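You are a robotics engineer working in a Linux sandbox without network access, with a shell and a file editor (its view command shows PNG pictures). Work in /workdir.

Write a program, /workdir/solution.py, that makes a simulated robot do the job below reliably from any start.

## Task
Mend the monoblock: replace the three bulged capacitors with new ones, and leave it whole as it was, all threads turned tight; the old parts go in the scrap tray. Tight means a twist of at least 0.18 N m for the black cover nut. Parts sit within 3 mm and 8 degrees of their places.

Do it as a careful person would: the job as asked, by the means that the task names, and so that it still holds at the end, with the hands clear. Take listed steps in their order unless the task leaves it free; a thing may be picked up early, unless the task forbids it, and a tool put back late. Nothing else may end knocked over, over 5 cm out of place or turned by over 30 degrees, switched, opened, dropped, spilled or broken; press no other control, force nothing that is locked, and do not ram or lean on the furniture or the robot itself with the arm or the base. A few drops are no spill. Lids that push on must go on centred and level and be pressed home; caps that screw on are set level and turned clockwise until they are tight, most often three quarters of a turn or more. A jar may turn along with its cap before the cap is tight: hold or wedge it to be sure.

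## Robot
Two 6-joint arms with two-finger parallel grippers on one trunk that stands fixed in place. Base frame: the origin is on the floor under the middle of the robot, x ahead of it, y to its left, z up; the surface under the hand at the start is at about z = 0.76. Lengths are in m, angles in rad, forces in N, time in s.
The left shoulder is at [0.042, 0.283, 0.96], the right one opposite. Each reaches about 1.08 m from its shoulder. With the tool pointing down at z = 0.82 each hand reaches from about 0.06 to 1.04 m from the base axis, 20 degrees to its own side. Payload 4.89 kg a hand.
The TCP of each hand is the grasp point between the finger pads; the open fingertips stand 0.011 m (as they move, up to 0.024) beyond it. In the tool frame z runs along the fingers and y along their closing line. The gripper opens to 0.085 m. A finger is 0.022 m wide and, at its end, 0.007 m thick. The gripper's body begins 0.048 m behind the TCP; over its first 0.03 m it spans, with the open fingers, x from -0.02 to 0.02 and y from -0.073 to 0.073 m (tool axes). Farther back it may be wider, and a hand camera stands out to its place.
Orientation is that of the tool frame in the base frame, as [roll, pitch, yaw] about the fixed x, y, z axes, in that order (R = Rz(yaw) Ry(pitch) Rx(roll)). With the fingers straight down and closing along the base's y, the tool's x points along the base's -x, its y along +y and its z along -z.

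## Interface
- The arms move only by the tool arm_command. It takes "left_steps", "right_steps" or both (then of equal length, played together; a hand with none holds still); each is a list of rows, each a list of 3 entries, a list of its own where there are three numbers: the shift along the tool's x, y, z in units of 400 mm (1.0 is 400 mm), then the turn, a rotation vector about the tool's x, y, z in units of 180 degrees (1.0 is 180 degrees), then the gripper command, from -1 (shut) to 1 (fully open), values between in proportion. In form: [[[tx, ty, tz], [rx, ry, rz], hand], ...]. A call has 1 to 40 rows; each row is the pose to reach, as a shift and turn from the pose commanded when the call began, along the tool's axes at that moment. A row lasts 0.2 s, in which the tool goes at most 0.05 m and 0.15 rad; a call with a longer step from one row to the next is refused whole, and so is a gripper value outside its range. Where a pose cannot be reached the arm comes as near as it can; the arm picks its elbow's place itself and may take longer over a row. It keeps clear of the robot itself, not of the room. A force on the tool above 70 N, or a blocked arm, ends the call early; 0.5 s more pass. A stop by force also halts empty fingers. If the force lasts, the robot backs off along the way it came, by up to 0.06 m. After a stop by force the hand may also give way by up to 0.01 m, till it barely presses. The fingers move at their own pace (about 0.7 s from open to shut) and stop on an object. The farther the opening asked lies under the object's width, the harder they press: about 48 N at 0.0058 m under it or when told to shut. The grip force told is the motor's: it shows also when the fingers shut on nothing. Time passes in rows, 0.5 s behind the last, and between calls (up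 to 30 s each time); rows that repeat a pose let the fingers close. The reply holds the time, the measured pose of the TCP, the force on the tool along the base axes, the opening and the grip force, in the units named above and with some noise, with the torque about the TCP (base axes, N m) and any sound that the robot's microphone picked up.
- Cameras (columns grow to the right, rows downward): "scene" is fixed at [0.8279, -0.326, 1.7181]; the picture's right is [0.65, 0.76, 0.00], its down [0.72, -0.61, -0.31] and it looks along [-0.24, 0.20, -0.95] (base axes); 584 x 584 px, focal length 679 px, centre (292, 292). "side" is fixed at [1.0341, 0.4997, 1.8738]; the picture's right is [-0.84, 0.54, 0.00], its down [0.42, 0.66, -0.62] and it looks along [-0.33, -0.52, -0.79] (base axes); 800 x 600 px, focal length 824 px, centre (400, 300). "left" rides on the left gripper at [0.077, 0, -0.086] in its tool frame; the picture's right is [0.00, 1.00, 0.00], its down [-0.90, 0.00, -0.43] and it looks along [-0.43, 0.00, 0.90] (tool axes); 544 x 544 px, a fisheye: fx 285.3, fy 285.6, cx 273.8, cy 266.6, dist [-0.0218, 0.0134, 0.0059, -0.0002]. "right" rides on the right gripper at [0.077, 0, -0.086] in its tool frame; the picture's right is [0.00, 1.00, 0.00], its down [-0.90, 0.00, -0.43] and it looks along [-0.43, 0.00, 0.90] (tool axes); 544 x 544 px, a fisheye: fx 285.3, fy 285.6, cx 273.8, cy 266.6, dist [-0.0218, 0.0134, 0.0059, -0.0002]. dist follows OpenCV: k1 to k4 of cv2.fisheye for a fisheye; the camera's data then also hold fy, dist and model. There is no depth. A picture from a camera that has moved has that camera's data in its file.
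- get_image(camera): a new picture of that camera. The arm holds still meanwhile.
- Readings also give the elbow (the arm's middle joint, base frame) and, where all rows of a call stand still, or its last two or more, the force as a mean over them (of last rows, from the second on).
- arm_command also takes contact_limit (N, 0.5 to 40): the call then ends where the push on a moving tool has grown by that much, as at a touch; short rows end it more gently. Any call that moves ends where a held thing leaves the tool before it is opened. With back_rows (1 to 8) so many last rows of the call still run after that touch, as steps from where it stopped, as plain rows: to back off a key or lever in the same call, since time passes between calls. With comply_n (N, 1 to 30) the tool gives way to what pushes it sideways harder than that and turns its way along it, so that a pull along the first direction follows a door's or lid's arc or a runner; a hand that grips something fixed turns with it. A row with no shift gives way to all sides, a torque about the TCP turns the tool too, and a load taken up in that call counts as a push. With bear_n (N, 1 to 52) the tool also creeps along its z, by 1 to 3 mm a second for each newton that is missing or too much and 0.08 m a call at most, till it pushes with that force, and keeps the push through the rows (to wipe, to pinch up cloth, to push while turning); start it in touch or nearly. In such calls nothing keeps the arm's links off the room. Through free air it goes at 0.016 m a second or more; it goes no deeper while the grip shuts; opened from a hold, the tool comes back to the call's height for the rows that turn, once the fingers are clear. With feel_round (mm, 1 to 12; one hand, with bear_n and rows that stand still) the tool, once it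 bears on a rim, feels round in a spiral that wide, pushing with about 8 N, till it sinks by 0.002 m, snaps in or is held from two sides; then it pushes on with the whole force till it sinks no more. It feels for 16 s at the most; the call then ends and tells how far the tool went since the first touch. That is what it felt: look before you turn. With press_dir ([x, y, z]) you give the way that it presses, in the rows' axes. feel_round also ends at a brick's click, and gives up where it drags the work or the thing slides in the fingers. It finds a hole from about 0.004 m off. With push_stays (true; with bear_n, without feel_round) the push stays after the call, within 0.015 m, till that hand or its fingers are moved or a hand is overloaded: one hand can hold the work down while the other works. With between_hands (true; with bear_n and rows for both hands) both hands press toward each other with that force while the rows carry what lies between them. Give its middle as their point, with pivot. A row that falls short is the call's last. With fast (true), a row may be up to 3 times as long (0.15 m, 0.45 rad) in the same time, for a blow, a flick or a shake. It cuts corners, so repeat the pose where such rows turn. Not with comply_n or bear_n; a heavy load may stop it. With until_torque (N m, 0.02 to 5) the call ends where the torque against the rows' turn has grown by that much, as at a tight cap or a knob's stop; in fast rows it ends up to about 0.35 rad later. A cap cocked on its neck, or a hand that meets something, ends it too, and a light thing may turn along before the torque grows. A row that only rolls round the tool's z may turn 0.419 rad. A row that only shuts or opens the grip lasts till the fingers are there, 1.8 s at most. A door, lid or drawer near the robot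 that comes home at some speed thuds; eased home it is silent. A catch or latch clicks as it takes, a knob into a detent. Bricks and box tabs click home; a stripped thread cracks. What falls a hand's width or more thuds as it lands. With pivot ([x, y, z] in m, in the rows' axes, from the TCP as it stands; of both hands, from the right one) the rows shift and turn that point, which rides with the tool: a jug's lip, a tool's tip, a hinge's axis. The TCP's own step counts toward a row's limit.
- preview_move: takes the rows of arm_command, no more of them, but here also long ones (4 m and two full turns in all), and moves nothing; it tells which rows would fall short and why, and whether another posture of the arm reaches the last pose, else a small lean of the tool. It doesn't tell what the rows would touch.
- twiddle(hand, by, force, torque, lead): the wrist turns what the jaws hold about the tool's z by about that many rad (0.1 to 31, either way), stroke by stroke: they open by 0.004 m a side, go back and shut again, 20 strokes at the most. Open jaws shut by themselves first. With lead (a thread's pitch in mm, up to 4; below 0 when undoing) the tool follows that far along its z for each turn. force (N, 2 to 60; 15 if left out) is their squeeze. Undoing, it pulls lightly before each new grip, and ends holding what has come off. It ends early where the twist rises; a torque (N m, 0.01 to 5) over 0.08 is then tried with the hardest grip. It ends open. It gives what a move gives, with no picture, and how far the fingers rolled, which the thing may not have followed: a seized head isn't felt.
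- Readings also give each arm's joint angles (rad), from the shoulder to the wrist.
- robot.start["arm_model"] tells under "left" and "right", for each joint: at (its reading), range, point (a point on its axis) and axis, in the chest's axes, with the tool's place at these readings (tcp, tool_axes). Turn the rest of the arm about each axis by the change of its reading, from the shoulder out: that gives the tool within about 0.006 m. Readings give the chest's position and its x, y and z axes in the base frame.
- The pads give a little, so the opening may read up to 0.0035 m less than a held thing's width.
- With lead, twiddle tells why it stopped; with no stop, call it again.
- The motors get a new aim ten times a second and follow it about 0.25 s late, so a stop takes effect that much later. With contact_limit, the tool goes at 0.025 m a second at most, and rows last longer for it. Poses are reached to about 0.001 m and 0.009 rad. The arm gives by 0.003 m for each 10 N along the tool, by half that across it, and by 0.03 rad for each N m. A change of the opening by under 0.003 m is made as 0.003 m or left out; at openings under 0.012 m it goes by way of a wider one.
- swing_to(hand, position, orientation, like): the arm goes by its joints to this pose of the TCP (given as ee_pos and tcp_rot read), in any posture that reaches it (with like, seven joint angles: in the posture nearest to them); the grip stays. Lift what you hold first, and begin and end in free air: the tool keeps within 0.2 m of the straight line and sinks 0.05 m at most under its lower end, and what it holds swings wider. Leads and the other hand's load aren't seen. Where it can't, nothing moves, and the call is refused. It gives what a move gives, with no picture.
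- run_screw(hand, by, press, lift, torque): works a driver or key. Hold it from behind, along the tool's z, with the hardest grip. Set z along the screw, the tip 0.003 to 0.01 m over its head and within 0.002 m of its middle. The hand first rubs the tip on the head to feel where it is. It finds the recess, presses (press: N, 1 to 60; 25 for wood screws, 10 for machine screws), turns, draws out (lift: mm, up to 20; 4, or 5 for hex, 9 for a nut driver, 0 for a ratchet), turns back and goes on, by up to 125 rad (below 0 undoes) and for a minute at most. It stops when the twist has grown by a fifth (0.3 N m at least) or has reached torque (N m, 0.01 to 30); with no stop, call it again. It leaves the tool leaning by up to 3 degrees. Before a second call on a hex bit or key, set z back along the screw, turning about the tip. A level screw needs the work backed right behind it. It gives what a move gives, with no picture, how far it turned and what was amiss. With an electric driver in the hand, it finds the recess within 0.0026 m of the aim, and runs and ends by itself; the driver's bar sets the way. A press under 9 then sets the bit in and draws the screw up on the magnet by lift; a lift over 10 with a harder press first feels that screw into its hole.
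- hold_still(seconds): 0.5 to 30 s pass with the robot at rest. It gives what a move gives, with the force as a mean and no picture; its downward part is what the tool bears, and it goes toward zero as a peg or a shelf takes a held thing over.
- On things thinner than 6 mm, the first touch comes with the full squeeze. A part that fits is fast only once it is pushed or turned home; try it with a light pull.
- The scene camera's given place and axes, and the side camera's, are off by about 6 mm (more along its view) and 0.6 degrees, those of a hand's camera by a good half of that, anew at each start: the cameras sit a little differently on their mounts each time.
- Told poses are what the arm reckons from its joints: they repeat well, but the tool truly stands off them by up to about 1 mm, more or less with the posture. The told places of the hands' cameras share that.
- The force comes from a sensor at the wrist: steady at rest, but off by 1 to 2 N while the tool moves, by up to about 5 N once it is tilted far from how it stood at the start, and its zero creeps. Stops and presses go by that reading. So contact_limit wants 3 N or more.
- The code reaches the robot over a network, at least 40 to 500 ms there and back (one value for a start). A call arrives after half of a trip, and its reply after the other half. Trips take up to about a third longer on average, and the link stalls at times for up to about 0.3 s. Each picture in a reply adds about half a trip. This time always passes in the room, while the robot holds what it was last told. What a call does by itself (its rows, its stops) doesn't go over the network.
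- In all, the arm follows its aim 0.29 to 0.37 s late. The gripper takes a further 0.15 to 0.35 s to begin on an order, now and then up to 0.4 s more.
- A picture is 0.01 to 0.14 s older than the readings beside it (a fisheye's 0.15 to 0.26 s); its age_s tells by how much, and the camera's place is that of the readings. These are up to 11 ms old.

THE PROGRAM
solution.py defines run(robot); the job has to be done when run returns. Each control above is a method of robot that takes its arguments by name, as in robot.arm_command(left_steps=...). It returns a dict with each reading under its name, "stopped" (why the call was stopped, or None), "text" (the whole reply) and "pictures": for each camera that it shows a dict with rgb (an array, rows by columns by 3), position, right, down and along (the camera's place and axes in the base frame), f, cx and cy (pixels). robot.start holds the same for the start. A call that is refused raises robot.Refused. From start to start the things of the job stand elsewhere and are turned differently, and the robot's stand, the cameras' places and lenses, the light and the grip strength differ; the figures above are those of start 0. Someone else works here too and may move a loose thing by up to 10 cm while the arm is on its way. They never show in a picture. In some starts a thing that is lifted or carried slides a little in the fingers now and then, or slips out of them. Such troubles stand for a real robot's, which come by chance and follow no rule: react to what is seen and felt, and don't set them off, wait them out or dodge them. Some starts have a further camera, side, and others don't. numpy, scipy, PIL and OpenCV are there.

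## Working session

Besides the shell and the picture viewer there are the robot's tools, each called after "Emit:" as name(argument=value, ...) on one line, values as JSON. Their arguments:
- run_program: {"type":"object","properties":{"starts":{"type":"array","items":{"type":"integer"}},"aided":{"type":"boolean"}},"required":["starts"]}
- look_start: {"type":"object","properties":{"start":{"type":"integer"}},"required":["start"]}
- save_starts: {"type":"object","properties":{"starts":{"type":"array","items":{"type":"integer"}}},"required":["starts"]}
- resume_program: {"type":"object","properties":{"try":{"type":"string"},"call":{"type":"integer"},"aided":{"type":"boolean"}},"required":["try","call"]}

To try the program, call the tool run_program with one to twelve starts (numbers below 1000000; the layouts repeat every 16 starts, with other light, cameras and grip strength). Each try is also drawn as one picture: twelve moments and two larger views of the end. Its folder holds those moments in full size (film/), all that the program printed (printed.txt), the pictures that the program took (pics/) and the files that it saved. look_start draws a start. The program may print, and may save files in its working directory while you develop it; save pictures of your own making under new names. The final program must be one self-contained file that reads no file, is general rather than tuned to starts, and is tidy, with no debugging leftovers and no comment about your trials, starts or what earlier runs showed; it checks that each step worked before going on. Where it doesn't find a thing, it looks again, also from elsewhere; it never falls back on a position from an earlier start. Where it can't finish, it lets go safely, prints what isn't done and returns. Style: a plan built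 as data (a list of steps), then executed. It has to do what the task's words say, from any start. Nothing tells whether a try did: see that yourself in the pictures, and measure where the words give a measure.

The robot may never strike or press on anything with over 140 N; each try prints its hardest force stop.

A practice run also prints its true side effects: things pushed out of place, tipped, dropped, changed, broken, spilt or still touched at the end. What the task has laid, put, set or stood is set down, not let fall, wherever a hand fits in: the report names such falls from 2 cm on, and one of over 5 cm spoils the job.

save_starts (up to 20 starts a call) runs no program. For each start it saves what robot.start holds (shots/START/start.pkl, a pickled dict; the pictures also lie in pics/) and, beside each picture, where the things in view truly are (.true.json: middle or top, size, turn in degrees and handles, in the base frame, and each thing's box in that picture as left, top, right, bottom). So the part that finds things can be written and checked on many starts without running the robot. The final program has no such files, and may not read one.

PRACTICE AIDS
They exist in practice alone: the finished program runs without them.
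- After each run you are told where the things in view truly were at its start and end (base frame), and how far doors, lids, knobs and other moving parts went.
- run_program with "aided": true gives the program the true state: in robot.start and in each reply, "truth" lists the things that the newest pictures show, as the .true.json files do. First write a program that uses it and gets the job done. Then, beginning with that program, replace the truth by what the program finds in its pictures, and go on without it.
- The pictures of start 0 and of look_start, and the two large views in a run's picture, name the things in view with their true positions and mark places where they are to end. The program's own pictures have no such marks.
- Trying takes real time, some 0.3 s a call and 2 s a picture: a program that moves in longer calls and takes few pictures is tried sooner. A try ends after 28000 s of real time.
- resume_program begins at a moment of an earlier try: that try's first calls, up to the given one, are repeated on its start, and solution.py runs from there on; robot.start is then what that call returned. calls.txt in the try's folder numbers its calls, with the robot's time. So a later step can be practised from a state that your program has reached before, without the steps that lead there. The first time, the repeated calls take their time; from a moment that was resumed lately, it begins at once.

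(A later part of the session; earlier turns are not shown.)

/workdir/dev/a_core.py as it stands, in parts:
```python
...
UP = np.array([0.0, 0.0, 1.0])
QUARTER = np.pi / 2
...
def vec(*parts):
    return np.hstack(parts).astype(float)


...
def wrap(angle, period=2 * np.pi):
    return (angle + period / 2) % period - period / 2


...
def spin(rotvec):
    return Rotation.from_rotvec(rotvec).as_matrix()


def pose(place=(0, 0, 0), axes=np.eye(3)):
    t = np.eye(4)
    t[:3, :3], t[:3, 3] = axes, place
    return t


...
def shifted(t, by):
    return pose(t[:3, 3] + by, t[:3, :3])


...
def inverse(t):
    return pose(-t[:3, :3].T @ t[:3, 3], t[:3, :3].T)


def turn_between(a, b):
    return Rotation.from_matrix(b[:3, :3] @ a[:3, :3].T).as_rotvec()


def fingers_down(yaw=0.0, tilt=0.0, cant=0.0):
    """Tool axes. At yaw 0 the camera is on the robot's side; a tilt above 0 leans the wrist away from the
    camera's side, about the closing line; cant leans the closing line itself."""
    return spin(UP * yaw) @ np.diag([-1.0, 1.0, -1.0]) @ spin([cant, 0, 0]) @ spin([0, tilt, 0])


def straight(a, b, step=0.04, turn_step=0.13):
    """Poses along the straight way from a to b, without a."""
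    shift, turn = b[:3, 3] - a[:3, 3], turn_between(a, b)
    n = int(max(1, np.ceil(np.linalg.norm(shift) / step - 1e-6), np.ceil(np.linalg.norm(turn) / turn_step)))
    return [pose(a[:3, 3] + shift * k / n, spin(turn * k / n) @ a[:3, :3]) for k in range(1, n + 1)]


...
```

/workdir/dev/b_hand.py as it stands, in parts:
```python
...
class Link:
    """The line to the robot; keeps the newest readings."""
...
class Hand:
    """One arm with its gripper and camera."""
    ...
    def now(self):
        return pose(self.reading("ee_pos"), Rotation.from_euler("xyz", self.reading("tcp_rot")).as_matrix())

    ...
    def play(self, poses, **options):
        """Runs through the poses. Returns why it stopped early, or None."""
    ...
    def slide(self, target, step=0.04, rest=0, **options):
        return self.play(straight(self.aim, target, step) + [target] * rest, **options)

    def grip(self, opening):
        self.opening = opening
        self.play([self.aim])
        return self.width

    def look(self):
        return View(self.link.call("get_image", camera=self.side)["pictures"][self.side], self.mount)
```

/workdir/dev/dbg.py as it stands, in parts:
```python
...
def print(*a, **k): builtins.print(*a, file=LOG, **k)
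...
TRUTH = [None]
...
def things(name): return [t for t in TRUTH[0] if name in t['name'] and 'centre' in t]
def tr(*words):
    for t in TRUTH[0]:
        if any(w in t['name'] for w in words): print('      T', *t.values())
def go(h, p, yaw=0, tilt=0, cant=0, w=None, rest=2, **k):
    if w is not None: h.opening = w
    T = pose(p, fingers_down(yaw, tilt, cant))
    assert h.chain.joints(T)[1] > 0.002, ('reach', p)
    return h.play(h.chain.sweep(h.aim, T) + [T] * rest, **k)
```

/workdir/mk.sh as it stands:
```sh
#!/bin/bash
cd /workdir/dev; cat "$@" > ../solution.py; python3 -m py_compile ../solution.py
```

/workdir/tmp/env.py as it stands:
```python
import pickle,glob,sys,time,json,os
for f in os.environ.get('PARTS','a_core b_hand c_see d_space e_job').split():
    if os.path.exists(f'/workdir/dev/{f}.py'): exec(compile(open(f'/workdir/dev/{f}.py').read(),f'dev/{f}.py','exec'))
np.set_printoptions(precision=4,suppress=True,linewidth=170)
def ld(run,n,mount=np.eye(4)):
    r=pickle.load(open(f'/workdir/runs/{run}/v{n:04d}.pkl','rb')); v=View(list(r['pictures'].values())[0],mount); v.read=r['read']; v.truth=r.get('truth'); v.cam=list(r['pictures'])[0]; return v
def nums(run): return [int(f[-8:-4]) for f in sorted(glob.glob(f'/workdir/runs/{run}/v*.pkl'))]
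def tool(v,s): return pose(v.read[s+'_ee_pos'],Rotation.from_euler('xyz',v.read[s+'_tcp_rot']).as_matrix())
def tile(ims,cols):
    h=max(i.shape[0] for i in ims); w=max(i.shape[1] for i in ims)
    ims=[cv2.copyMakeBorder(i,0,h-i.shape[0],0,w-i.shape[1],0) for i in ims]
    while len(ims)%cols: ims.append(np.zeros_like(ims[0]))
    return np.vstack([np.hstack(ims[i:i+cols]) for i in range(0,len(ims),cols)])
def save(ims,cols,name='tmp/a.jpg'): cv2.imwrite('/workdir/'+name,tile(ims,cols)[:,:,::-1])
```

View /workdir/tmp/a.jpg

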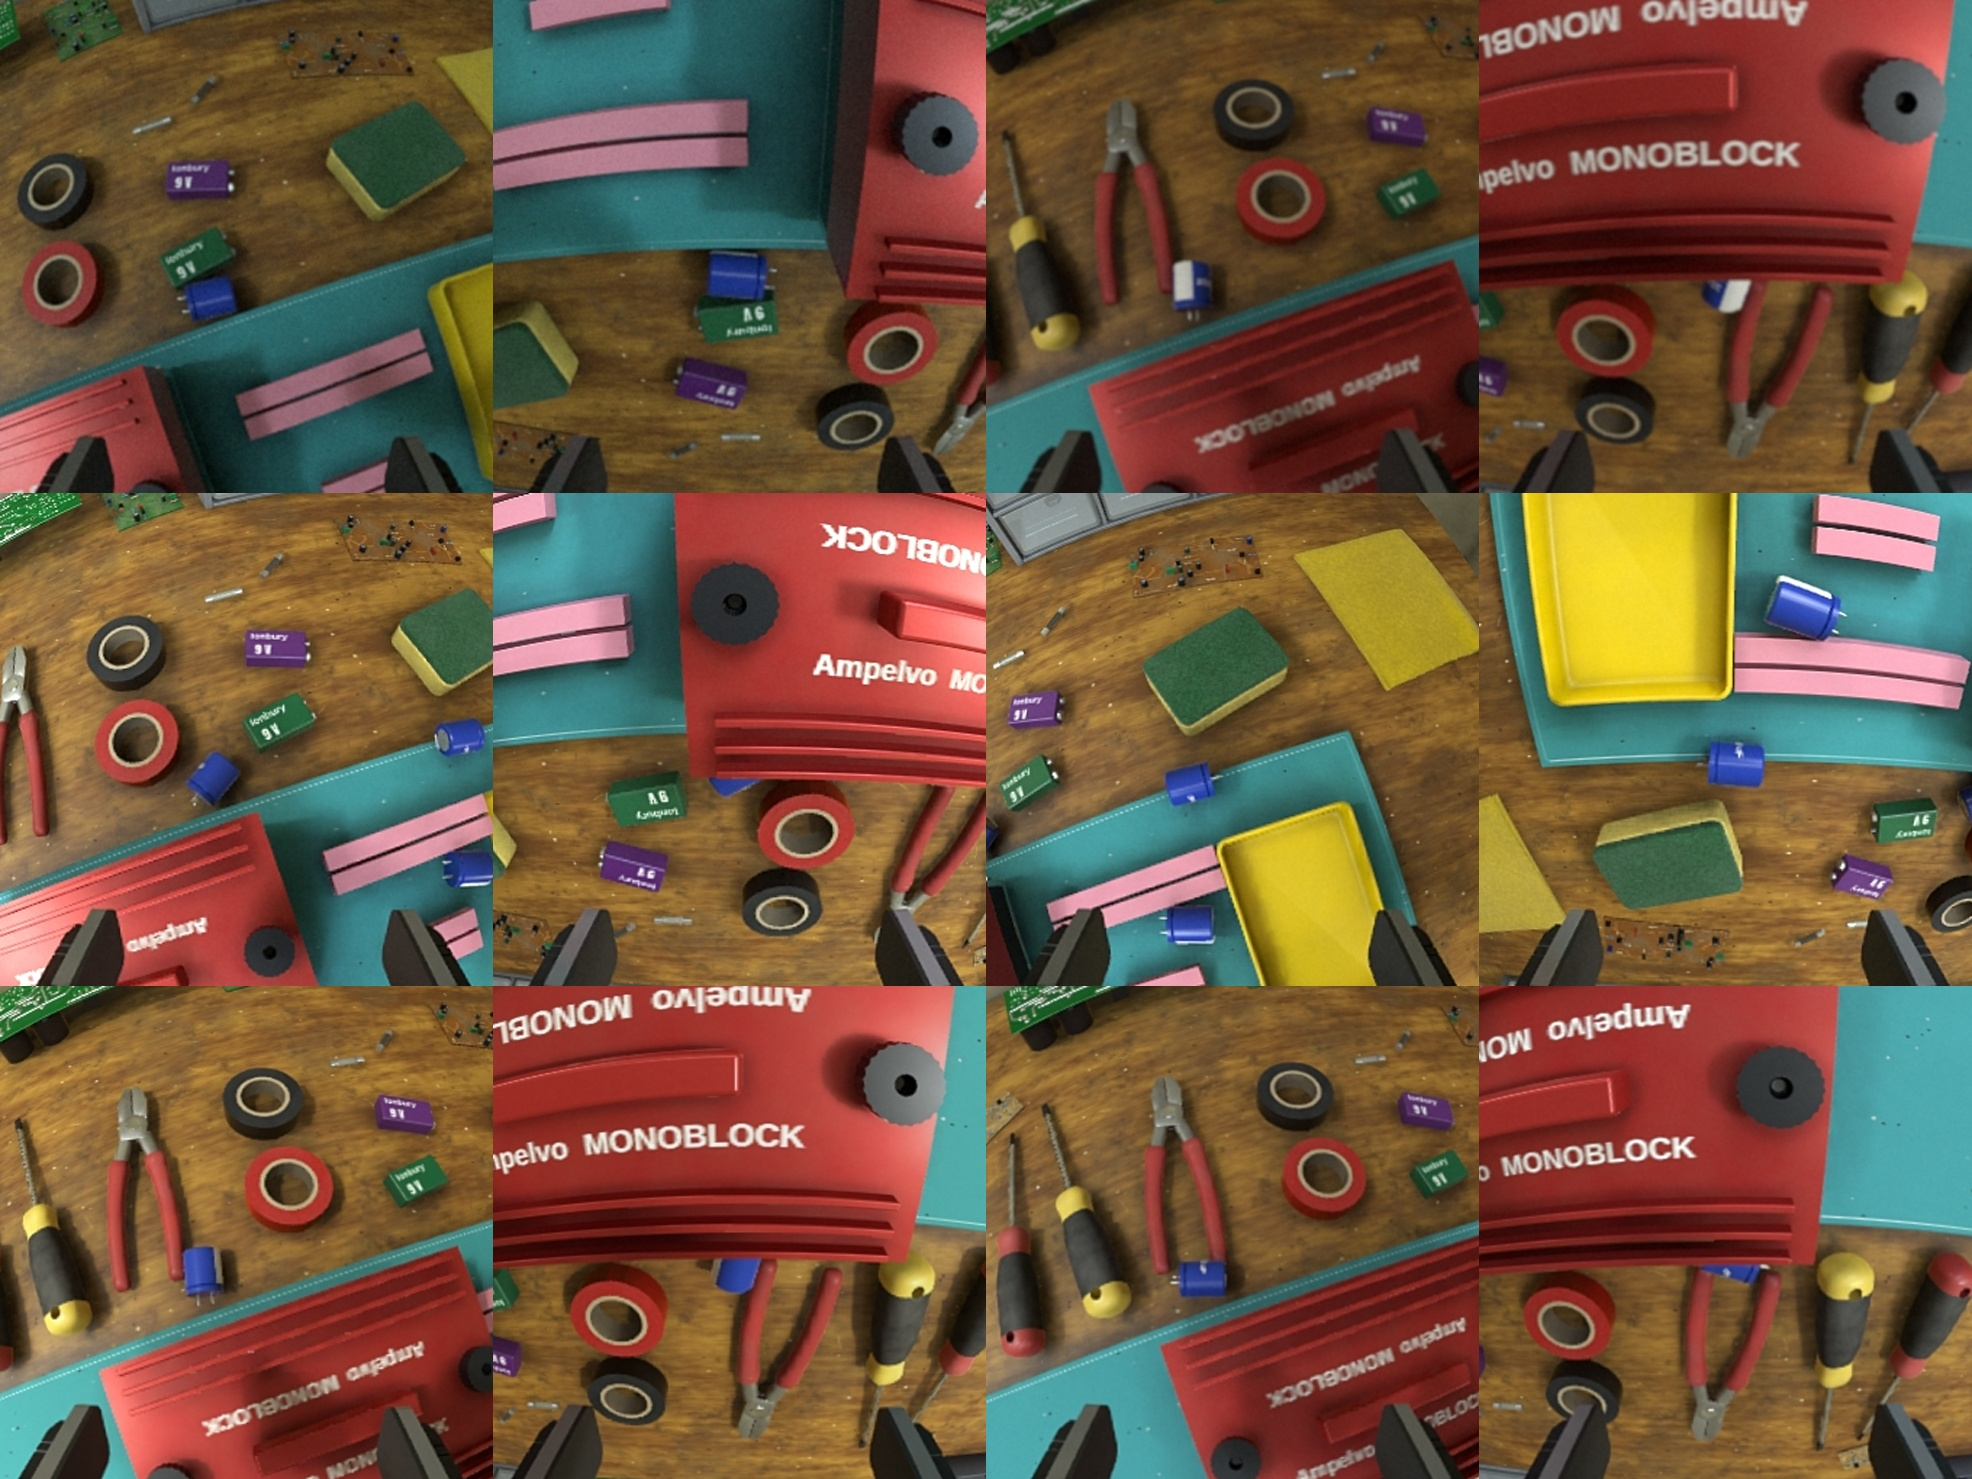

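```bash
cd /workdir; cat > dev/x2.py <<'EOF'
def settle(h,T,back=vec(0,0.002,0.008)):
    aim=T
    for i in range(3):
        h.play(straight(h.aim,shifted(aim,back))+straight(shifted(aim,back),aim,0.005)+[aim])
        e=T[:3,3]-h.now[:3,3]; r=turn_between(h.now,T); print('  settle',e*1000,r*1000)
        if np.linalg.norm(e[:2])<0.0003: break
        aim=pose(aim[:3,3]+e,spin(r)@aim[:3,:3])
def near(p): return min(things('new cap'),key=lambda t:np.linalg.norm(np.array(t['centre'])-p))
def run(robot):
    link=Link(robot); R=Hand(link,'right'); L=Hand(link,'left'); TRUTH[0]=robot.start['truth']
    go(L,[0.55,0.35,1.05])
    for c0,fy in (([0.645,-0.253,0.784],-0.245),([0.646,-0.162,0.784],-0.20)):
        tilt=-0.66; yaw=np.radians(-43)
        go(R,vec(c0)+[0,0,0.15],yaw,-0.2,w=0.04); R.look()
        for k in range(2):
            c=vec(near(c0)['centre']); c[2]=0.7845; yaw=np.radians(near(c0)['yaw']-90)
            A=fingers_down(yaw,tilt); p=c-A[:,2]*(0.0235-0.005)
            go(R,p+[0,0,0.045],yaw,tilt); R.look(); tr('new cap')
        R.slide(pose(p+[0,0,0.012],A)); R.slide(pose(p,A),0.005,1,contact_limit=5); R.look()
        R.grip(0.02); R.look(); G=R.now; tr('new cap')
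        R.slide(shifted(R.aim,[0,0,0.05]),rest=2); R.look()
        go(R,[0.70,-0.24,0.86],np.pi-0.1 if 0 else yaw,tilt+QUARTER); R.look(); tr('new cap')
        t=near(R.now[:3,3]); line=np.radians(t['yaw'])
        opts=[wrap(yaw+QUARTER-line+k*np.pi) for k in (0,1)]
        y2=min(opts,key=lambda a:np.cos(a-0.3)); print('opts',opts,y2)
        off=inverse(G)@vec(c,1)
        A=fingers_down(y2,tilt+QUARTER)
        at=lambda x,z: pose(vec(x,fy,z)-A@off[:3],A)
        go(R,at(0.758,0.86)[:3,3],y2,tilt+QUARTER); R.look(); tr('new cap')
        R.slide(at(0.758,0.83),rest=2); R.look(); tr('new cap')
        best=(1,0)
        for dx in ([-3,-2,-1,0,1,2,3] if fy<-0.22 else []):
            settle(R,at(0.758+dx/1000,0.811))
            R.slide(shifted(R.aim,[0,0,-0.012]),0.002,contact_limit=3)
            cc=(R.now@off)[:3]; print('FOAM',dx,cc); best=min(best,(round(cc[2],3),dx)); R.look(); tr('new cap')
            R.slide(shifted(R.aim,[0,0,0.012]))
        settle(R,at(0.758+0.003,0.811))
        R.slide(shifted(R.aim,[0,0,-0.012]),0.002,contact_limit=3); print('FOAM',(R.now@off)[:3])
        if fy<-0.22:
            R.play([R.aim]*3,bear_n=6,feel_round=5,press_dir=list(R.aim[:3,:3].T@-UP)); print('FEEL',(R.now@off)[:3])
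        else:
            a=R.aim
            R.play([shifted(a,[-0.0004*k,0,0]) for k in range(1,17)],bear_n=3,comply_n=3,press_dir=list(R.aim[:3,:3].T@-UP)); print('SLIDE',(R.now@off)[:3])
        R.look(); tr('new cap')
        R.play([R.aim]*3)
        R.grip(0.036); R.look()
        R.slide(shifted(R.aim,-R.aim[:3,2]*0.03+UP*0.02),rest=2); R.look(); tr('new cap')
        R.slide(shifted(R.aim,UP*0.05))
        go(R,[0.758,fy+0.06,0.93],QUARTER,0); R.look(); tr('new cap')
EOF
./mk.sh a_core.py b_hand.py dbg.py x2.py
```

```text
(no output)
```

Emit:
run_program(starts=[0,16], aided=true)

```text
start 0: the program ran to its end; ended at 128 s after 100 calls; force stops 4, the hardest at 75 N; side effects: none; picture: runs/012_start0/film.png
truly, at the start (base frame, m): finned cover middle [0.738, -0.01, 0.835], turned -90.0 degrees; new capacitor middle [0.645, -0.253, 0.784], turned 47.0 degrees; new capacitor middle [0.845, -0.19, 0.778], turned -49.0 degrees; new capacitor middle [0.646, -0.162, 0.784], turned 46.0 degrees; black cover nut middle [0.738, 0.073, 0.855], turned -90.0 degrees; black cover nut middle [0.738, -0.093, 0.855], turned -90.0 degrees; scrap tray top [0.723, -0.342, 0.776], turned -90.0 degrees; scrap tray middle [0.723, -0.342, 0.784], turned -90.0 degrees; monoblock chassis middle [0.738, -0.007, 0.813], turned -90.0 degrees; teal job board middle [0.708, -0.03, 0.772], turned -90.0 degrees; cross screwdriver middle [0.94, 0.19, 0.775], turned -6.0 degrees; flat screwdriver middle [0.95, 0.135, 0.775], turned 5.0 degrees; sponge middle [0.9, -0.32, 0.776]; steel parts dish middle [0.92, 0.37, 0.781], turned -90.0 degrees; pliers middle [0.94, 0.042, 0.768], turned -10.0 degrees; insulating tape middle [0.89, -0.05, 0.769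], turned -90.0 degrees
truly, at the end (base frame, m): finned cover middle [0.75, -0.015, 0.835], turned -82.0 degrees; new capacitor middle [0.756, -0.252, 0.8], turned -104.0 degrees; new capacitor middle [0.845, -0.19, 0.778], turned -49.0 degrees; new capacitor middle [0.72, -0.203, 0.784], turned 48.0 degrees; black cover nut middle [0.739, 0.067, 0.855], turned -82.0 degrees; black cover nut middle [0.761, -0.097, 0.855], turned -82.0 degrees; scrap tray top [0.723, -0.342, 0.776], turned -90.0 degrees; monoblock chassis middle [0.749, -0.011, 0.813], turned -82.0 degrees; block battery middle [0.87, -0.152, 0.768], turned -80.0 degrees; teal job board middle [0.708, -0.03, 0.772], turned -90.0 degrees; insulating tape middle [0.89, -0.05, 0.769], turned -90.0 degrees; block battery middle [0.929, -0.172, 0.768], turned -110.0 degrees; scrap tray middle [0.723, -0.342, 0.784], turned -90.0 degrees; sponge middle [0.9, -0.32, 0.776]; insulating tape middle [0.97, -0.06, 0.769], turned -90.0 degrees; glass fuse middle [1.0, -0.15, 0.763], turned -90.0 degrees

start 16: the program ran to its end; ended at 162 s after 102 calls; force stops 2, the hardest at 82 N; side effects: none; picture: runs/012_start16/film.png
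truly, at the start (base frame, m): finned cover middle [0.738, -0.01, 0.835], turned -90.0 degrees; new capacitor middle [0.645, -0.253, 0.784], turned 47.0 degrees; new capacitor middle [0.845, -0.189, 0.778], turned -49.0 degrees; new capacitor middle [0.646, -0.161, 0.784], turned 46.0 degrees; black cover nut middle [0.738, 0.073, 0.855], turned -90.0 degrees; black cover nut middle [0.738, -0.093, 0.855], turned -90.0 degrees; scrap tray top [0.723, -0.342, 0.776], turned -90.0 degrees; scrap tray middle [0.723, -0.342, 0.784], turned -90.0 degrees; monoblock chassis middle [0.738, -0.006, 0.813], turned -90.0 degrees; teal job board middle [0.708, -0.03, 0.772], turned -90.0 degrees; cross screwdriver middle [0.94, 0.19, 0.775], turned -6.0 degrees; flat screwdriver middle [0.95, 0.135, 0.775], turned 5.0 degrees
truly, at the end (base frame, m): finned cover middle [0.75, -0.012, 0.835], turned -89.0 degrees; new capacitor middle [0.737, -0.271, 0.79], turned -53.0 degrees; new capacitor middle [0.851, -0.191, 0.778], turned -41.0 degrees; new capacitor middle [0.736, -0.22, 0.784], turned 119.0 degrees; black cover nut middle [0.749, 0.071, 0.855], turned -89.0 degrees; black cover nut middle [0.752, -0.095, 0.855], turned -89.0 degrees; scrap tray top [0.741, -0.344, 0.776], turned -89.0 degrees; monoblock chassis middle [0.75, -0.008, 0.813], turned -89.0 degrees; teal job board middle [0.721, -0.032, 0.772], turned -89.0 degrees; block battery middle [0.87, -0.151, 0.768], turned -80.0 degrees; insulating tape middle [0.89, -0.05, 0.769], turned -90.0 degrees; block battery middle [0.929, -0.171, 0.768], turned -110.0 degrees; scrap tray middle [0.741, -0.344, 0.784], turned -89.0 degrees; sponge middle [0.9, -0.32, 0.776]; insulating tape middle [0.97, -0.06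, 0.769], turned -90.0 degrees; pliers middle [0.94, 0.042, 0.768], turned -10.0 degrees
```

```bash
cd /workdir; grep -v -e "0.845, -0.19" -e " pic " runs/012_start0/log.txt | cut -c1-230 | sed -e 's/\[0.025, 0.025, 0.037\]//' -e 's/new capacitor//' | awk '!/^ +\[/ || /stop|heard|contact|bear/ || NR<30' | grep -v "T  \[0.646" | head -120
```

```text
   [1] 2.3 L n8 [0.55, 0.35, 1.0499] [-3.141, 0.0, -3.142] F [0.1, -0.4, 0.0] T [0.08, 0.02, 0.01] w 0.0853 0.0  
   [2] 4.6 R n8 [0.645, -0.253, 0.9342] [3.136, 0.201, 2.391] F [0.3, -0.2, 0.2] T [0.01, 0.06, 0.01] w 0.04 0.0  
   [4] 6.6 R n6 [0.6366, -0.2448, 0.844] [3.14, 0.658, 2.391] F [0.2, -0.4, -0.2] T [-0.03, 0.07, 0.07] w 0.04 0.2  
      T  [0.645, -0.253, 0.784]  47.0 90 [0.772, 0.797]
   [6] 7.9 R n3 [0.6366, -0.2449, 0.8441] [3.14, 0.658, 2.391] F [0.3, -0.1, -0.4] T [-0.07, 0.07, 0.05] w 0.04 0.0  
      T  [0.645, -0.253, 0.784]  47.0 90 [0.772, 0.797]
   [8] 8.9 R n1 [0.6365, -0.2449, 0.8111] [3.141, 0.658, 2.391] F [-0.5, 0.3, -0.8] T [-0.12, -0.05, 0.07] w 0.04 0.1  
   [9] 10.4 R n4 [0.6366, -0.2449, 0.799] [3.14, 0.658, 2.391] F [-0.1, 0.1, -0.8] T [-0.11, 0.0, 0.07] w 0.04 0.0 {'contact_limit': 5} 
   [11] 11.8 R n1 [0.6365, -0.2449, 0.7991] [3.141, 0.658, 2.391] F [-0.1, -0.2, -0.7] T [-0.06, 0.01, 0.09] w 0.0248 30.2  
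      T  [0.645, -0.253, 0.784]  47.0 90 [0.772, 0.797]
   [13] 13.3 R n4 [0.6368, -0.245, 0.849] [3.141, 0.658, 2.391] F [-0.6, -0.6, -1.2] T [-0.04, -0.06, 0.11] w 0.0248 29.7  
   [15] 14.7 R n15 [0.6615, -0.2405, 0.8133] [-3.023, 0.426, 2.501] F [0.1, -0.3, -0.3] T [-0.04, 0.05, 0.03] w 0.0248 30.0  ['stops so far: 1, the hardest at 70 N', 'stopped in row 4 (right hand): the force on the tool passed its
      T  [0.666, -0.247, 0.796]  -13.0 77 [0.779, 0.814]
opts [np.float64(1.0471975511965974), np.float64(-2.0943951023931957)] -2.0943951023931957
   [17] 16.5 R n17 [0.6796, -0.2434, 0.808] [2.97, 0.185, 2.086] F [-2.0, -1.5, 4.3] T [0.04, 0.04, 0.06] w 0.0245 29.0  ['stops so far: 2, the hardest at 70 N', 'stopped in row 6 (right hand): the force on the tool passed its lim
      T  [0.684, -0.247, 0.793]  -53.0 48 [0.771, 0.815]
   [19] 20.0 R n14 [0.7506, -0.2576, 0.8409] [3.131, -0.908, 1.058] F [1.6, -1.6, -0.8] T [0.15, 0.05, 0.28] w 0.0245 29.3  ['stops so far: 2, the hardest at 70 N']
      T  [0.756, -0.249, 0.829]  -108.0 16 [0.807, 0.851]
   [21] 21.6 R n4 [0.7484, -0.2571, 0.8223] [3.131, -0.906, 1.059] F [1.2, -1.9, -0.5] T [0.15, 0.05, 0.28] w 0.0245 29.1  ['stops so far: 2, the hardest at 70 N']
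  settle [-0.5697 -0.592   0.4698] [ 7.3917  3.2873 -3.4499]
   [22] 23.1 R n4 [0.7475, -0.2577, 0.8226] [-3.138, -0.907, 1.038] F [1.8, -1.5, -0.6] T [0.13, 0.08, 0.32] w 0.0245 28.9  ['stops so far: 2, the hardest at 70 N']
  settle [0.3303 0.008  0.1698] [ 2.1661 -3.8204  6.3636]
   [23] 24.6 R n4 [0.748, -0.258, 0.8226] [3.141, -0.916, 1.049] F [1.3, -2.2, -0.9] T [0.22, 0.02, 0.31] w 0.0245 29.8  ['stops so far: 2, the hardest at 70 N']
  settle [-0.1697  0.308   0.1698] [-4.3281  2.9116 -1.3333]
   [24] 26.2 R n6 [0.748, -0.2581, 0.8161] [-3.14, -0.916, 1.049] F [2.2, -1.8, 0.3] T [0.15, 0.09, 0.35] w 0.0245 29.7 {'contact_limit': 3} ['stops so far: 2, the hardest at 70 N', "stopped in row 5 (right hand): the force on the
FOAM -3 [ 0.7552 -0.2453  0.8044]
      T  [0.753, -0.249, 0.804]  -108.0 16 [0.782, 0.826]
   [26] 27.2 R n1 [0.7478, -0.2579, 0.828] [-3.14, -0.916, 1.049] F [1.9, -2.2, -1.1] T [0.24, 0.07, 0.35] w 0.0245 29.0  ['stops so far: 2, the hardest at 70 N']
   [27] 28.8 R n4 [0.7486, -0.2576, 0.823] [-3.138, -0.909, 1.047] F [1.8, -1.6, -0.8] T [0.13, 0.07, 0.32] w 0.0245 29.2  ['stops so far: 2, the hardest at 70 N']
  settle [ 0.2303 -0.092  -0.2302] [ 0.4528 -2.808  -2.6386]
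   [28] 30.5 R n6 [0.7487, -0.2578, 0.8163] [-3.14, -0.909, 1.049] F [2.1, -1.3, 0.7] T [0.11, 0.14, 0.34] w 0.0245 28.7 {'contact_limit': 3} ['stops so far: 2, the hardest at 70 N', "stopped in row 6 (right hand): the force on th
FOAM -2 [ 0.7558 -0.2451  0.8045]
      T  [0.754, -0.249, 0.804]  -108.0 16 [0.782, 0.826]
   [30] 31.5 R n1 [0.7485, -0.2577, 0.8281] [-3.138, -0.908, 1.047] F [1.7, -1.9, -1.0] T [0.22, 0.06, 0.3] w 0.0245 29.4  ['stops so far: 2, the hardest at 70 N']
   [31] 33.0 R n4 [0.7501, -0.2578, 0.8226] [3.141, -0.913, 1.044] F [2.0, -1.3, -1.1] T [0.16, 0.07, 0.33] w 0.0245 29.1  ['stops so far: 2, the hardest at 70 N']
  settle [-0.2697  0.108   0.1698] [-1.7247  1.4188  3.6661]
   [32] 34.6 R n6 [0.75, -0.2578, 0.8162] [3.142, -0.914, 1.043] F [1.9, -1.7, 0.3] T [0.19, 0.03, 0.31] w 0.0245 29.2 {'contact_limit': 3} ['stops so far: 2, the hardest at 70 N', "stopped in row 6 (right hand): the force on the 
FOAM -1 [ 0.7572 -0.2451  0.8045]
      T  [0.755, -0.249, 0.804]  -109.0 16 [0.782, 0.826]
   [34] 35.6 R n1 [0.7499, -0.2579, 0.8279] [3.142, -0.913, 1.044] F [1.9, -1.8, -0.7] T [0.17, 0.08, 0.33] w 0.0245 29.3  ['stops so far: 2, the hardest at 70 N']
   [35] 37.1 R n4 [0.7504, -0.2577, 0.8231] [3.142, -0.913, 1.044] F [1.8, -1.8, -1.0] T [0.18, 0.08, 0.34] w 0.0245 28.8  ['stops so far: 2, the hardest at 70 N']
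  settle [ 0.4303  0.008  -0.3302] [-2.0317  0.8891  2.8755]
   [36] 38.6 R n4 [0.7513, -0.257, 0.8225] [-3.14, -0.904, 1.051] F [1.9, -1.8, -0.4] T [0.13, 0.12, 0.35] w 0.0245 29.4  ['stops so far: 2, the hardest at 70 N']
  settle [-0.4697 -0.692   0.2698] [ 5.4035 -4.2373 -5.0573]
   [37] 40.1 R n4 [0.7508, -0.2584, 0.8225] [-3.141, -0.913, 1.044] F [2.3, -1.6, -0.8] T [0.15, 0.13, 0.38] w 0.0245 28.9  ['stops so far: 2, the hardest at 70 N']
  settle [0.0303 0.708  0.2698] [-2.0886  0.7909  2.729 ]
   [38] 41.9 R n6 [0.7512, -0.258, 0.8145] [-3.141, -0.913, 1.044] F [2.6, -1.6, -1.1] T [0.13, 0.03, 0.31] w 0.0245 29.1 {'contact_limit': 3} ['stops so far: 2, the hardest at 70 N', "stopped in row 6 (right hand): the force on t
FOAM 0 [ 0.7584 -0.2453  0.8028]
      T  [0.756, -0.249, 0.803]  -109.0 16 [0.781, 0.825]
   [40] 42.9 R n1 [0.7504, -0.2574, 0.827] [-3.141, -0.913, 1.044] F [1.9, -1.8, -1.0] T [0.2, 0.08, 0.31] w 0.0245 29.0  ['stops so far: 2, the hardest at 70 N']
   [41] 44.3 R n4 [0.7513, -0.2574, 0.8239] [-3.141, -0.913, 1.044] F [1.8, -1.7, -0.7] T [0.15, 0.07, 0.31] w 0.0245 28.9  ['stops so far: 2, the hardest at 70 N']
  settle [ 0.5303 -0.292  -1.1302] [-2.0886  0.7909  2.729 ]
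   [42] 45.8 R n4 [0.7517, -0.2578, 0.8219] [3.141, -0.913, 1.053] F [1.9, -1.6, -0.5] T [0.13, 0.11, 0.33] w 0.0245 29.5  ['stops so far: 2, the hardest at 70 N']
  settle [0.1303 0.108  0.8698] [-1.7311  1.4111 -5.3339]
   [43] 47.8 R n6 [0.7518, -0.2577, 0.8134] [3.141, -0.913, 1.053] F [1.6, -1.4, 0.0] T [0.17, 0.04, 0.3] w 0.0245 29.3 {'contact_limit': 3} ['stops so far: 2, the hardest at 70 N', "stopped in row 6 (right hand): the force on the
FOAM 1 [ 0.7589 -0.2449  0.8017]
      T  [0.757, -0.249, 0.801]  -108.0 16 [0.78, 0.823]
   [45] 48.8 R n1 [0.7517, -0.2579, 0.825] [3.141, -0.913, 1.053] F [1.8, -1.4, -0.8] T [0.14, 0.07, 0.3] w 0.0245 28.9  ['stops so far: 2, the hardest at 70 N']
   [46] 50.3 R n4 [0.7527, -0.2582, 0.8224] [-3.14, -0.904, 1.042] F [1.7, -1.4, -0.5] T [0.1, 0.08, 0.31] w 0.0245 29.1  ['stops so far: 2, the hardest at 70 N']
  settle [0.1303 0.508  0.3698] [ 5.3844 -4.2615  3.9427]
   [47] 51.8 R n4 [0.753, -0.2574, 0.8231] [-3.141, -0.913, 1.044] F [2.2, -1.9, -0.8] T [0.16, 0.11, 0.38] w 0.0245 29.3  ['stops so far: 2, the hardest at 70 N']
  settle [-0.1697 -0.292  -0.3302] [-2.0886  0.7909  2.729 ]
   [48] 53.2 R n4 [0.7528, -0.258, 0.8225] [-3.142, -0.913, 1.052] F [1.6, -1.6, -1.1] T [0.18, 0.05, 0.32] w 0.0245 29.1  ['stops so far: 2, the hardest at 70 N']
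  settle [0.0303 0.308  0.2698] [-1.7869  1.3135 -4.4804]
   [49] 55.2 R n6 [0.7525, -0.258, 0.8134] [-3.142, -0.913, 1.052] F [1.6, -1.7, 0.1] T [0.17, 0.06, 0.32] w 0.0245 29.4 {'contact_limit': 3} ['stops so far: 2, the hardest at 70 N', "stopped in row 6 (right hand): the force on th
FOAM 2 [ 0.7596 -0.2453  0.8017]
      T  [0.758, -0.249, 0.801]  -108.0 16 [0.78, 0.823]
   [51] 56.2 R n1 [0.7526, -0.258, 0.8257] [-3.142, -0.913, 1.052] F [2.3, -1.7, -1.1] T [0.19, 0.11, 0.36] w 0.0245 29.4  ['stops so far: 2, the hardest at 70 N']
   [52] 57.7 R n4 [0.7544, -0.2576, 0.8227] [3.142, -0.913, 1.045] F [1.7, -2.3, -0.6] T [0.2, 0.08, 0.36] w 0.0245 29.2  ['stops so far: 2, the hardest at 70 N']
  settle [-0.5697 -0.092   0.0698] [-2.0322  0.8881  1.8755]
   [53] 59.2 R n4 [0.7535, -0.2579, 0.8232] [-3.14, -0.906, 1.051] F [1.5, -1.4, -0.6] T [0.11, 0.06, 0.29] w 0.0245 28.8  ['stops so far: 2, the hardest at 70 N']
  settle [ 0.3303  0.208  -0.4302] [ 3.6702 -3.2395 -5.0583]
   [54] 60.6 R n4 [0.754, -0.2571, 0.8225] [3.14, -0.913, 1.045] F [1.5, -1.7, -0.5] T [0.12, 0.06, 0.29] w 0.0245 28.8  ['stops so far: 2, the hardest at 70 N']
  settle [-0.1697 -0.592   0.2698] [-1.4187  1.9479  3.4568]
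   [55] 62.4 R n6 [0.7542, -0.257, 0.8161] [3.14, -0.914, 1.045] F [2.3, -1.6, -0.2] T [0.16, 0.08, 0.33] w 0.0245 29.1 {'contact_limit': 3} ['stops so far: 2, the hardest at 70 N', "stopped in row 6 (right hand): the force on the
FOAM 3 [ 0.7614 -0.2443  0.8044]
      T  [0.759, -0.248, 0.804]  -109.0 16 [0.782, 0.826]
   [57] 63.4 R n1 [0.754, -0.2571, 0.8283] [3.14, -0.913, 1.045] F [2.2, -1.5, -1.0] T [0.15, 0.08, 0.32] w 0.0245 29.9  ['stops so far: 2, the hardest at 70 N']
   [58] 64.8 R n4 [0.7537, -0.2579, 0.8226] [3.14, -0.913, 1.045] F [2.1, -2.3, -0.6] T [0.19, 0.11, 0.4] w 0.0245 28.9  ['stops so far: 2, the hardest at 70 N']
  settle [0.1303 0.208  0.1698] [-1.4187  1.9479  3.4568]
   [59] 66.6 R n6 [0.7536, -0.2578, 0.8162] [3.14, -0.915, 1.044] F [2.0, -1.4, -0.3] T [0.14, 0.07, 0.33] w 0.0245 29.7 {'contact_limit': 3} ['stops so far: 2, the hardest at 70 N', "stopped in row 6 (right hand): the force on th
FOAM [ 0.7609 -0.2451  0.8045]
   [60] 74.5 R n3 [0.751, -0.2583, 0.8131] [3.119, -0.928, 1.082] F [2.3, -2.1, -0.2] T [0.23, -0.03, 0.3] w 0.0245 29.5 {'bear_n': 6, 'feel_round': 5, 'press_dir': [np.float64(-0.7925625868748545), np.float64(-0.00097118473840857
FEEL [ 0.7582 -0.2454  0.8016]
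      T  [0.756, -0.249, 0.801]  -107.0 17 [0.779, 0.823]
   [62] 75.9 R n3 [0.751, -0.2583, 0.8131] [3.119, -0.928, 1.082] F [1.4, -1.8, -0.3] T [0.18, -0.01, 0.27] w 0.0245 29.3  ['stops so far: 2, the hardest at 70 N']
   [63] 77.2 R n1 [0.751, -0.2583, 0.8131] [3.119, -0.928, 1.082] F [1.3, -2.1, -1.0] T [0.24, 0.0, 0.3] w 0.0363 0.1  ['stops so far: 2, the hardest at 70 N']
   [65] 78.8 R n4 [0.7392, -0.2788, 0.8513] [3.117, -0.928, 1.082] F [2.0, -1.8, -0.9] T [0.21, 0.08, 0.33] w 0.0363 0.0  ['stops so far: 2, the hardest at 70 N']
      T  [0.757, -0.251, 0.8]  -108.0 22 [0.778, 0.822]
   [67] 79.9 R n2 [0.7391, -0.279, 0.9016] [3.119, -0.927, 1.08] F [1.6, -2.5, -0.6] T [0.24, 0.05, 0.35] w 0.0363 0.0  ['stops so far: 2, the hardest at 70 N']
   [68] 86.8 R n31 [0.7583, -0.1851, 0.9299] [3.14, -0.002, -1.571] F [0.7, 0.1, -0.9] T [-0.02, 0.09, -0.01] w 0.0363 0.1  ['stops so far: 2, the hardest at 70 N']
      T  [0.757, -0.251, 0.8]  -108.0 22 [0.778, 0.822]
   [70] 91.6 R n20 [0.6463, -0.1623, 0.934] [-3.138, 0.197, 2.391] F [0.6, -0.3, -0.1] T [0.04, 0.11, 0.02] w 0.0403 0.1  ['stops so far: 2, the hardest at 70 N']
   [72] 93.6 R n6 [0.6384, -0.1533, 0.8444] [-3.142, 0.659, 2.372] F [0.1, 0.3, -0.5] T [-0.12, 0.03, 0.03] w 0.0403 0.0  ['stops so far: 2, the hardest at 70 N']
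      T  [0.757, -0.251, 0.8]  -108.0 22 [0.778, 0.822]
   [74] 95.0 R n3 [0.6384, -0.1534, 0.8444] [-3.142, 0.659, 2.372] F [0.1, -0.1, -0.4] T [-0.06, 0.04, 0.06] w 0.0403 0.0  ['stops so far: 2, the hardest at 70 N']
      T  [0.757, -0.251, 0.8]  -108.0 22 [0.778, 0.822]
   [76] 95.9 R n1 [0.6382, -0.1532, 0.8119] [-3.14, 0.659, 2.372] F [0.6, 0.5, -0.4] T [-0.13, 0.12, 0.01] w 0.0403 0.0  ['stops so far: 2, the hardest at 70 N']
   [77] 97.4 R n4 [0.6382, -0.153, 0.799] [-3.142, 0.659, 2.372] F [-0.2, 0.9, 0.0] T [-0.15, 0.05, 0.01] w 0.0403 0.0 {'contact_limit': 5} ['stops so far: 2, the hardest at 70 N']
   [79] 99.0 R n1 [0.6382, -0.153, 0.799] [-3.142, 0.659, 2.372] F [-0.1, 0.2, 0.0] T [-0.09, 0.07, 0.03] w 0.0248 29.6  ['stops so far: 2, the hardest at 70 N']
      T  [0.757, -0.251, 0.8]  -109.0 22 [0.778, 0.822]
   [81] 100.5 R n4 [0.6381, -0.153, 0.8493] [-3.142, 0.659, 2.372] F [0.1, 0.2, -1.2] T [-0.14, 0.01, 0.02] w 0.0248 29.9  ['stops so far: 2, the hardest at 70 N']
   [83] 101.8 R n15 [0.654, -0.1622, 0.8214] [-3.012, 0.484, 2.477] F [-1.5, -0.9, -0.7] T [-0.05, -0.09, 0.1] w 0.0248 29.4  ['stops so far: 3, the hardest at 70 N', 'stopped in row 4 (right hand): the force on the tool passed it
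      T  [0.757, -0.251, 0.8]  -109.0 22 [0.779, 0.822]
      T  [0.659, -0.169, 0.805]  9.0 80 [0.787, 0.823]
opts [np.float64(0.6457718232379017), np.float64(-2.4958208303518914)] -2.4958208303518914
   [85] 104.3 R n21 [0.698, -0.1689, 0.8132] [2.763, 0.061, 1.683] F [0.6, 0.4, 3.2] T [0.0, 0.04, 0.07] w 0.0248 30.0  ['stops so far: 4, the hardest at 75 N', 'stopped in row 9 (right hand): the force on the tool passed its limi
      T  [0.757, -0.251, 0.8]  -109.0 22 [0.779, 0.822]
      T  [0.704, -0.169, 0.797]  -101.0 62 [0.775, 0.819]
   [87] 107.6 R n13 [0.7463, -0.2098, 0.8402] [-3.133, -0.908, 0.639] F [1.7, -1.4, -1.1] T [0.11, 0.06, 0.31] w 0.0248 29.9  ['stops so far: 4, the hardest at 75 N']
      T  [0.757, -0.251, 0.8]  -109.0 22 [0.779, 0.822]
      T  [0.757, -0.202, 0.83]  -134.0 5 [0.81, 0.85]
   [89] 109.2 R n4 [0.7497, -0.2092, 0.8215] [-3.134, -0.908, 0.639] F [1.6, -1.6, -1.0] T [0.1, 0.07, 0.32] w 0.0248 29.7  ['stops so far: 4, the hardest at 75 N']
  settle [-0.0754  0.2206  0.6831] [-2.0587 -5.0329  0.7802]
   [90] 110.8 R n6 [0.7496, -0.2093, 0.8167] [-3.134, -0.908, 0.641] F [2.2, -1.5, -0.5] T [0.11, 0.09, 0.38] w 0.0248 30.2 {'contact_limit': 3} ['stops so far: 4, the hardest at 75 N', "stopped in row 5 (right hand): the force on
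FOAM [ 0.7609 -0.2003  0.8055]
   [91] 114.7 R n16 [0.7423, -0.2091, 0.8162] [-3.138, -0.906, 0.644] F [1.8, 0.0, 2.4] T [-0.06, 0.1, 0.3] w 0.0248 29.5 {'bear_n': 3, 'comply_n': 3, 'press_dir': [np.float64(-0.7882746700023471), np.float64(0.004671893508818803)
SLIDE [ 0.7536 -0.2001  0.8049]
      T  [0.754, -0.251, 0.801]  -102.0 27 [0.777, 0.825]
      T  [0.753, -0.201, 0.806]  -134.0 5 [0.786, 0.826]
```

View /workdir/runs/012_start0/film.png

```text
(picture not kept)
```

```bash
cd /workdir; cat > tmp/t1.py <<'EOF'
exec(open('/workdir/tmp/env.py').read())
ims=[]
print(nums('012_start0'))
for n in (3,7,10,14,20,61,66,69,78,82,88,92):
    v=ld('012_start0',n); ims.append(cv2.resize(v.rgb[130:440,120:430],None,fx=1.6,fy=1.6,interpolation=cv2.INTER_CUBIC))
save(ims,4)
EOF
python3 tmp/t1.py
```

```text
[3, 5, 7, 10, 12, 14, 16, 18, 20, 25, 29, 33, 39, 44, 50, 56, 61, 64, 66, 69, 71, 73, 75, 78, 80, 82, 84, 86, 88, 92, 95, 97, 100]
```

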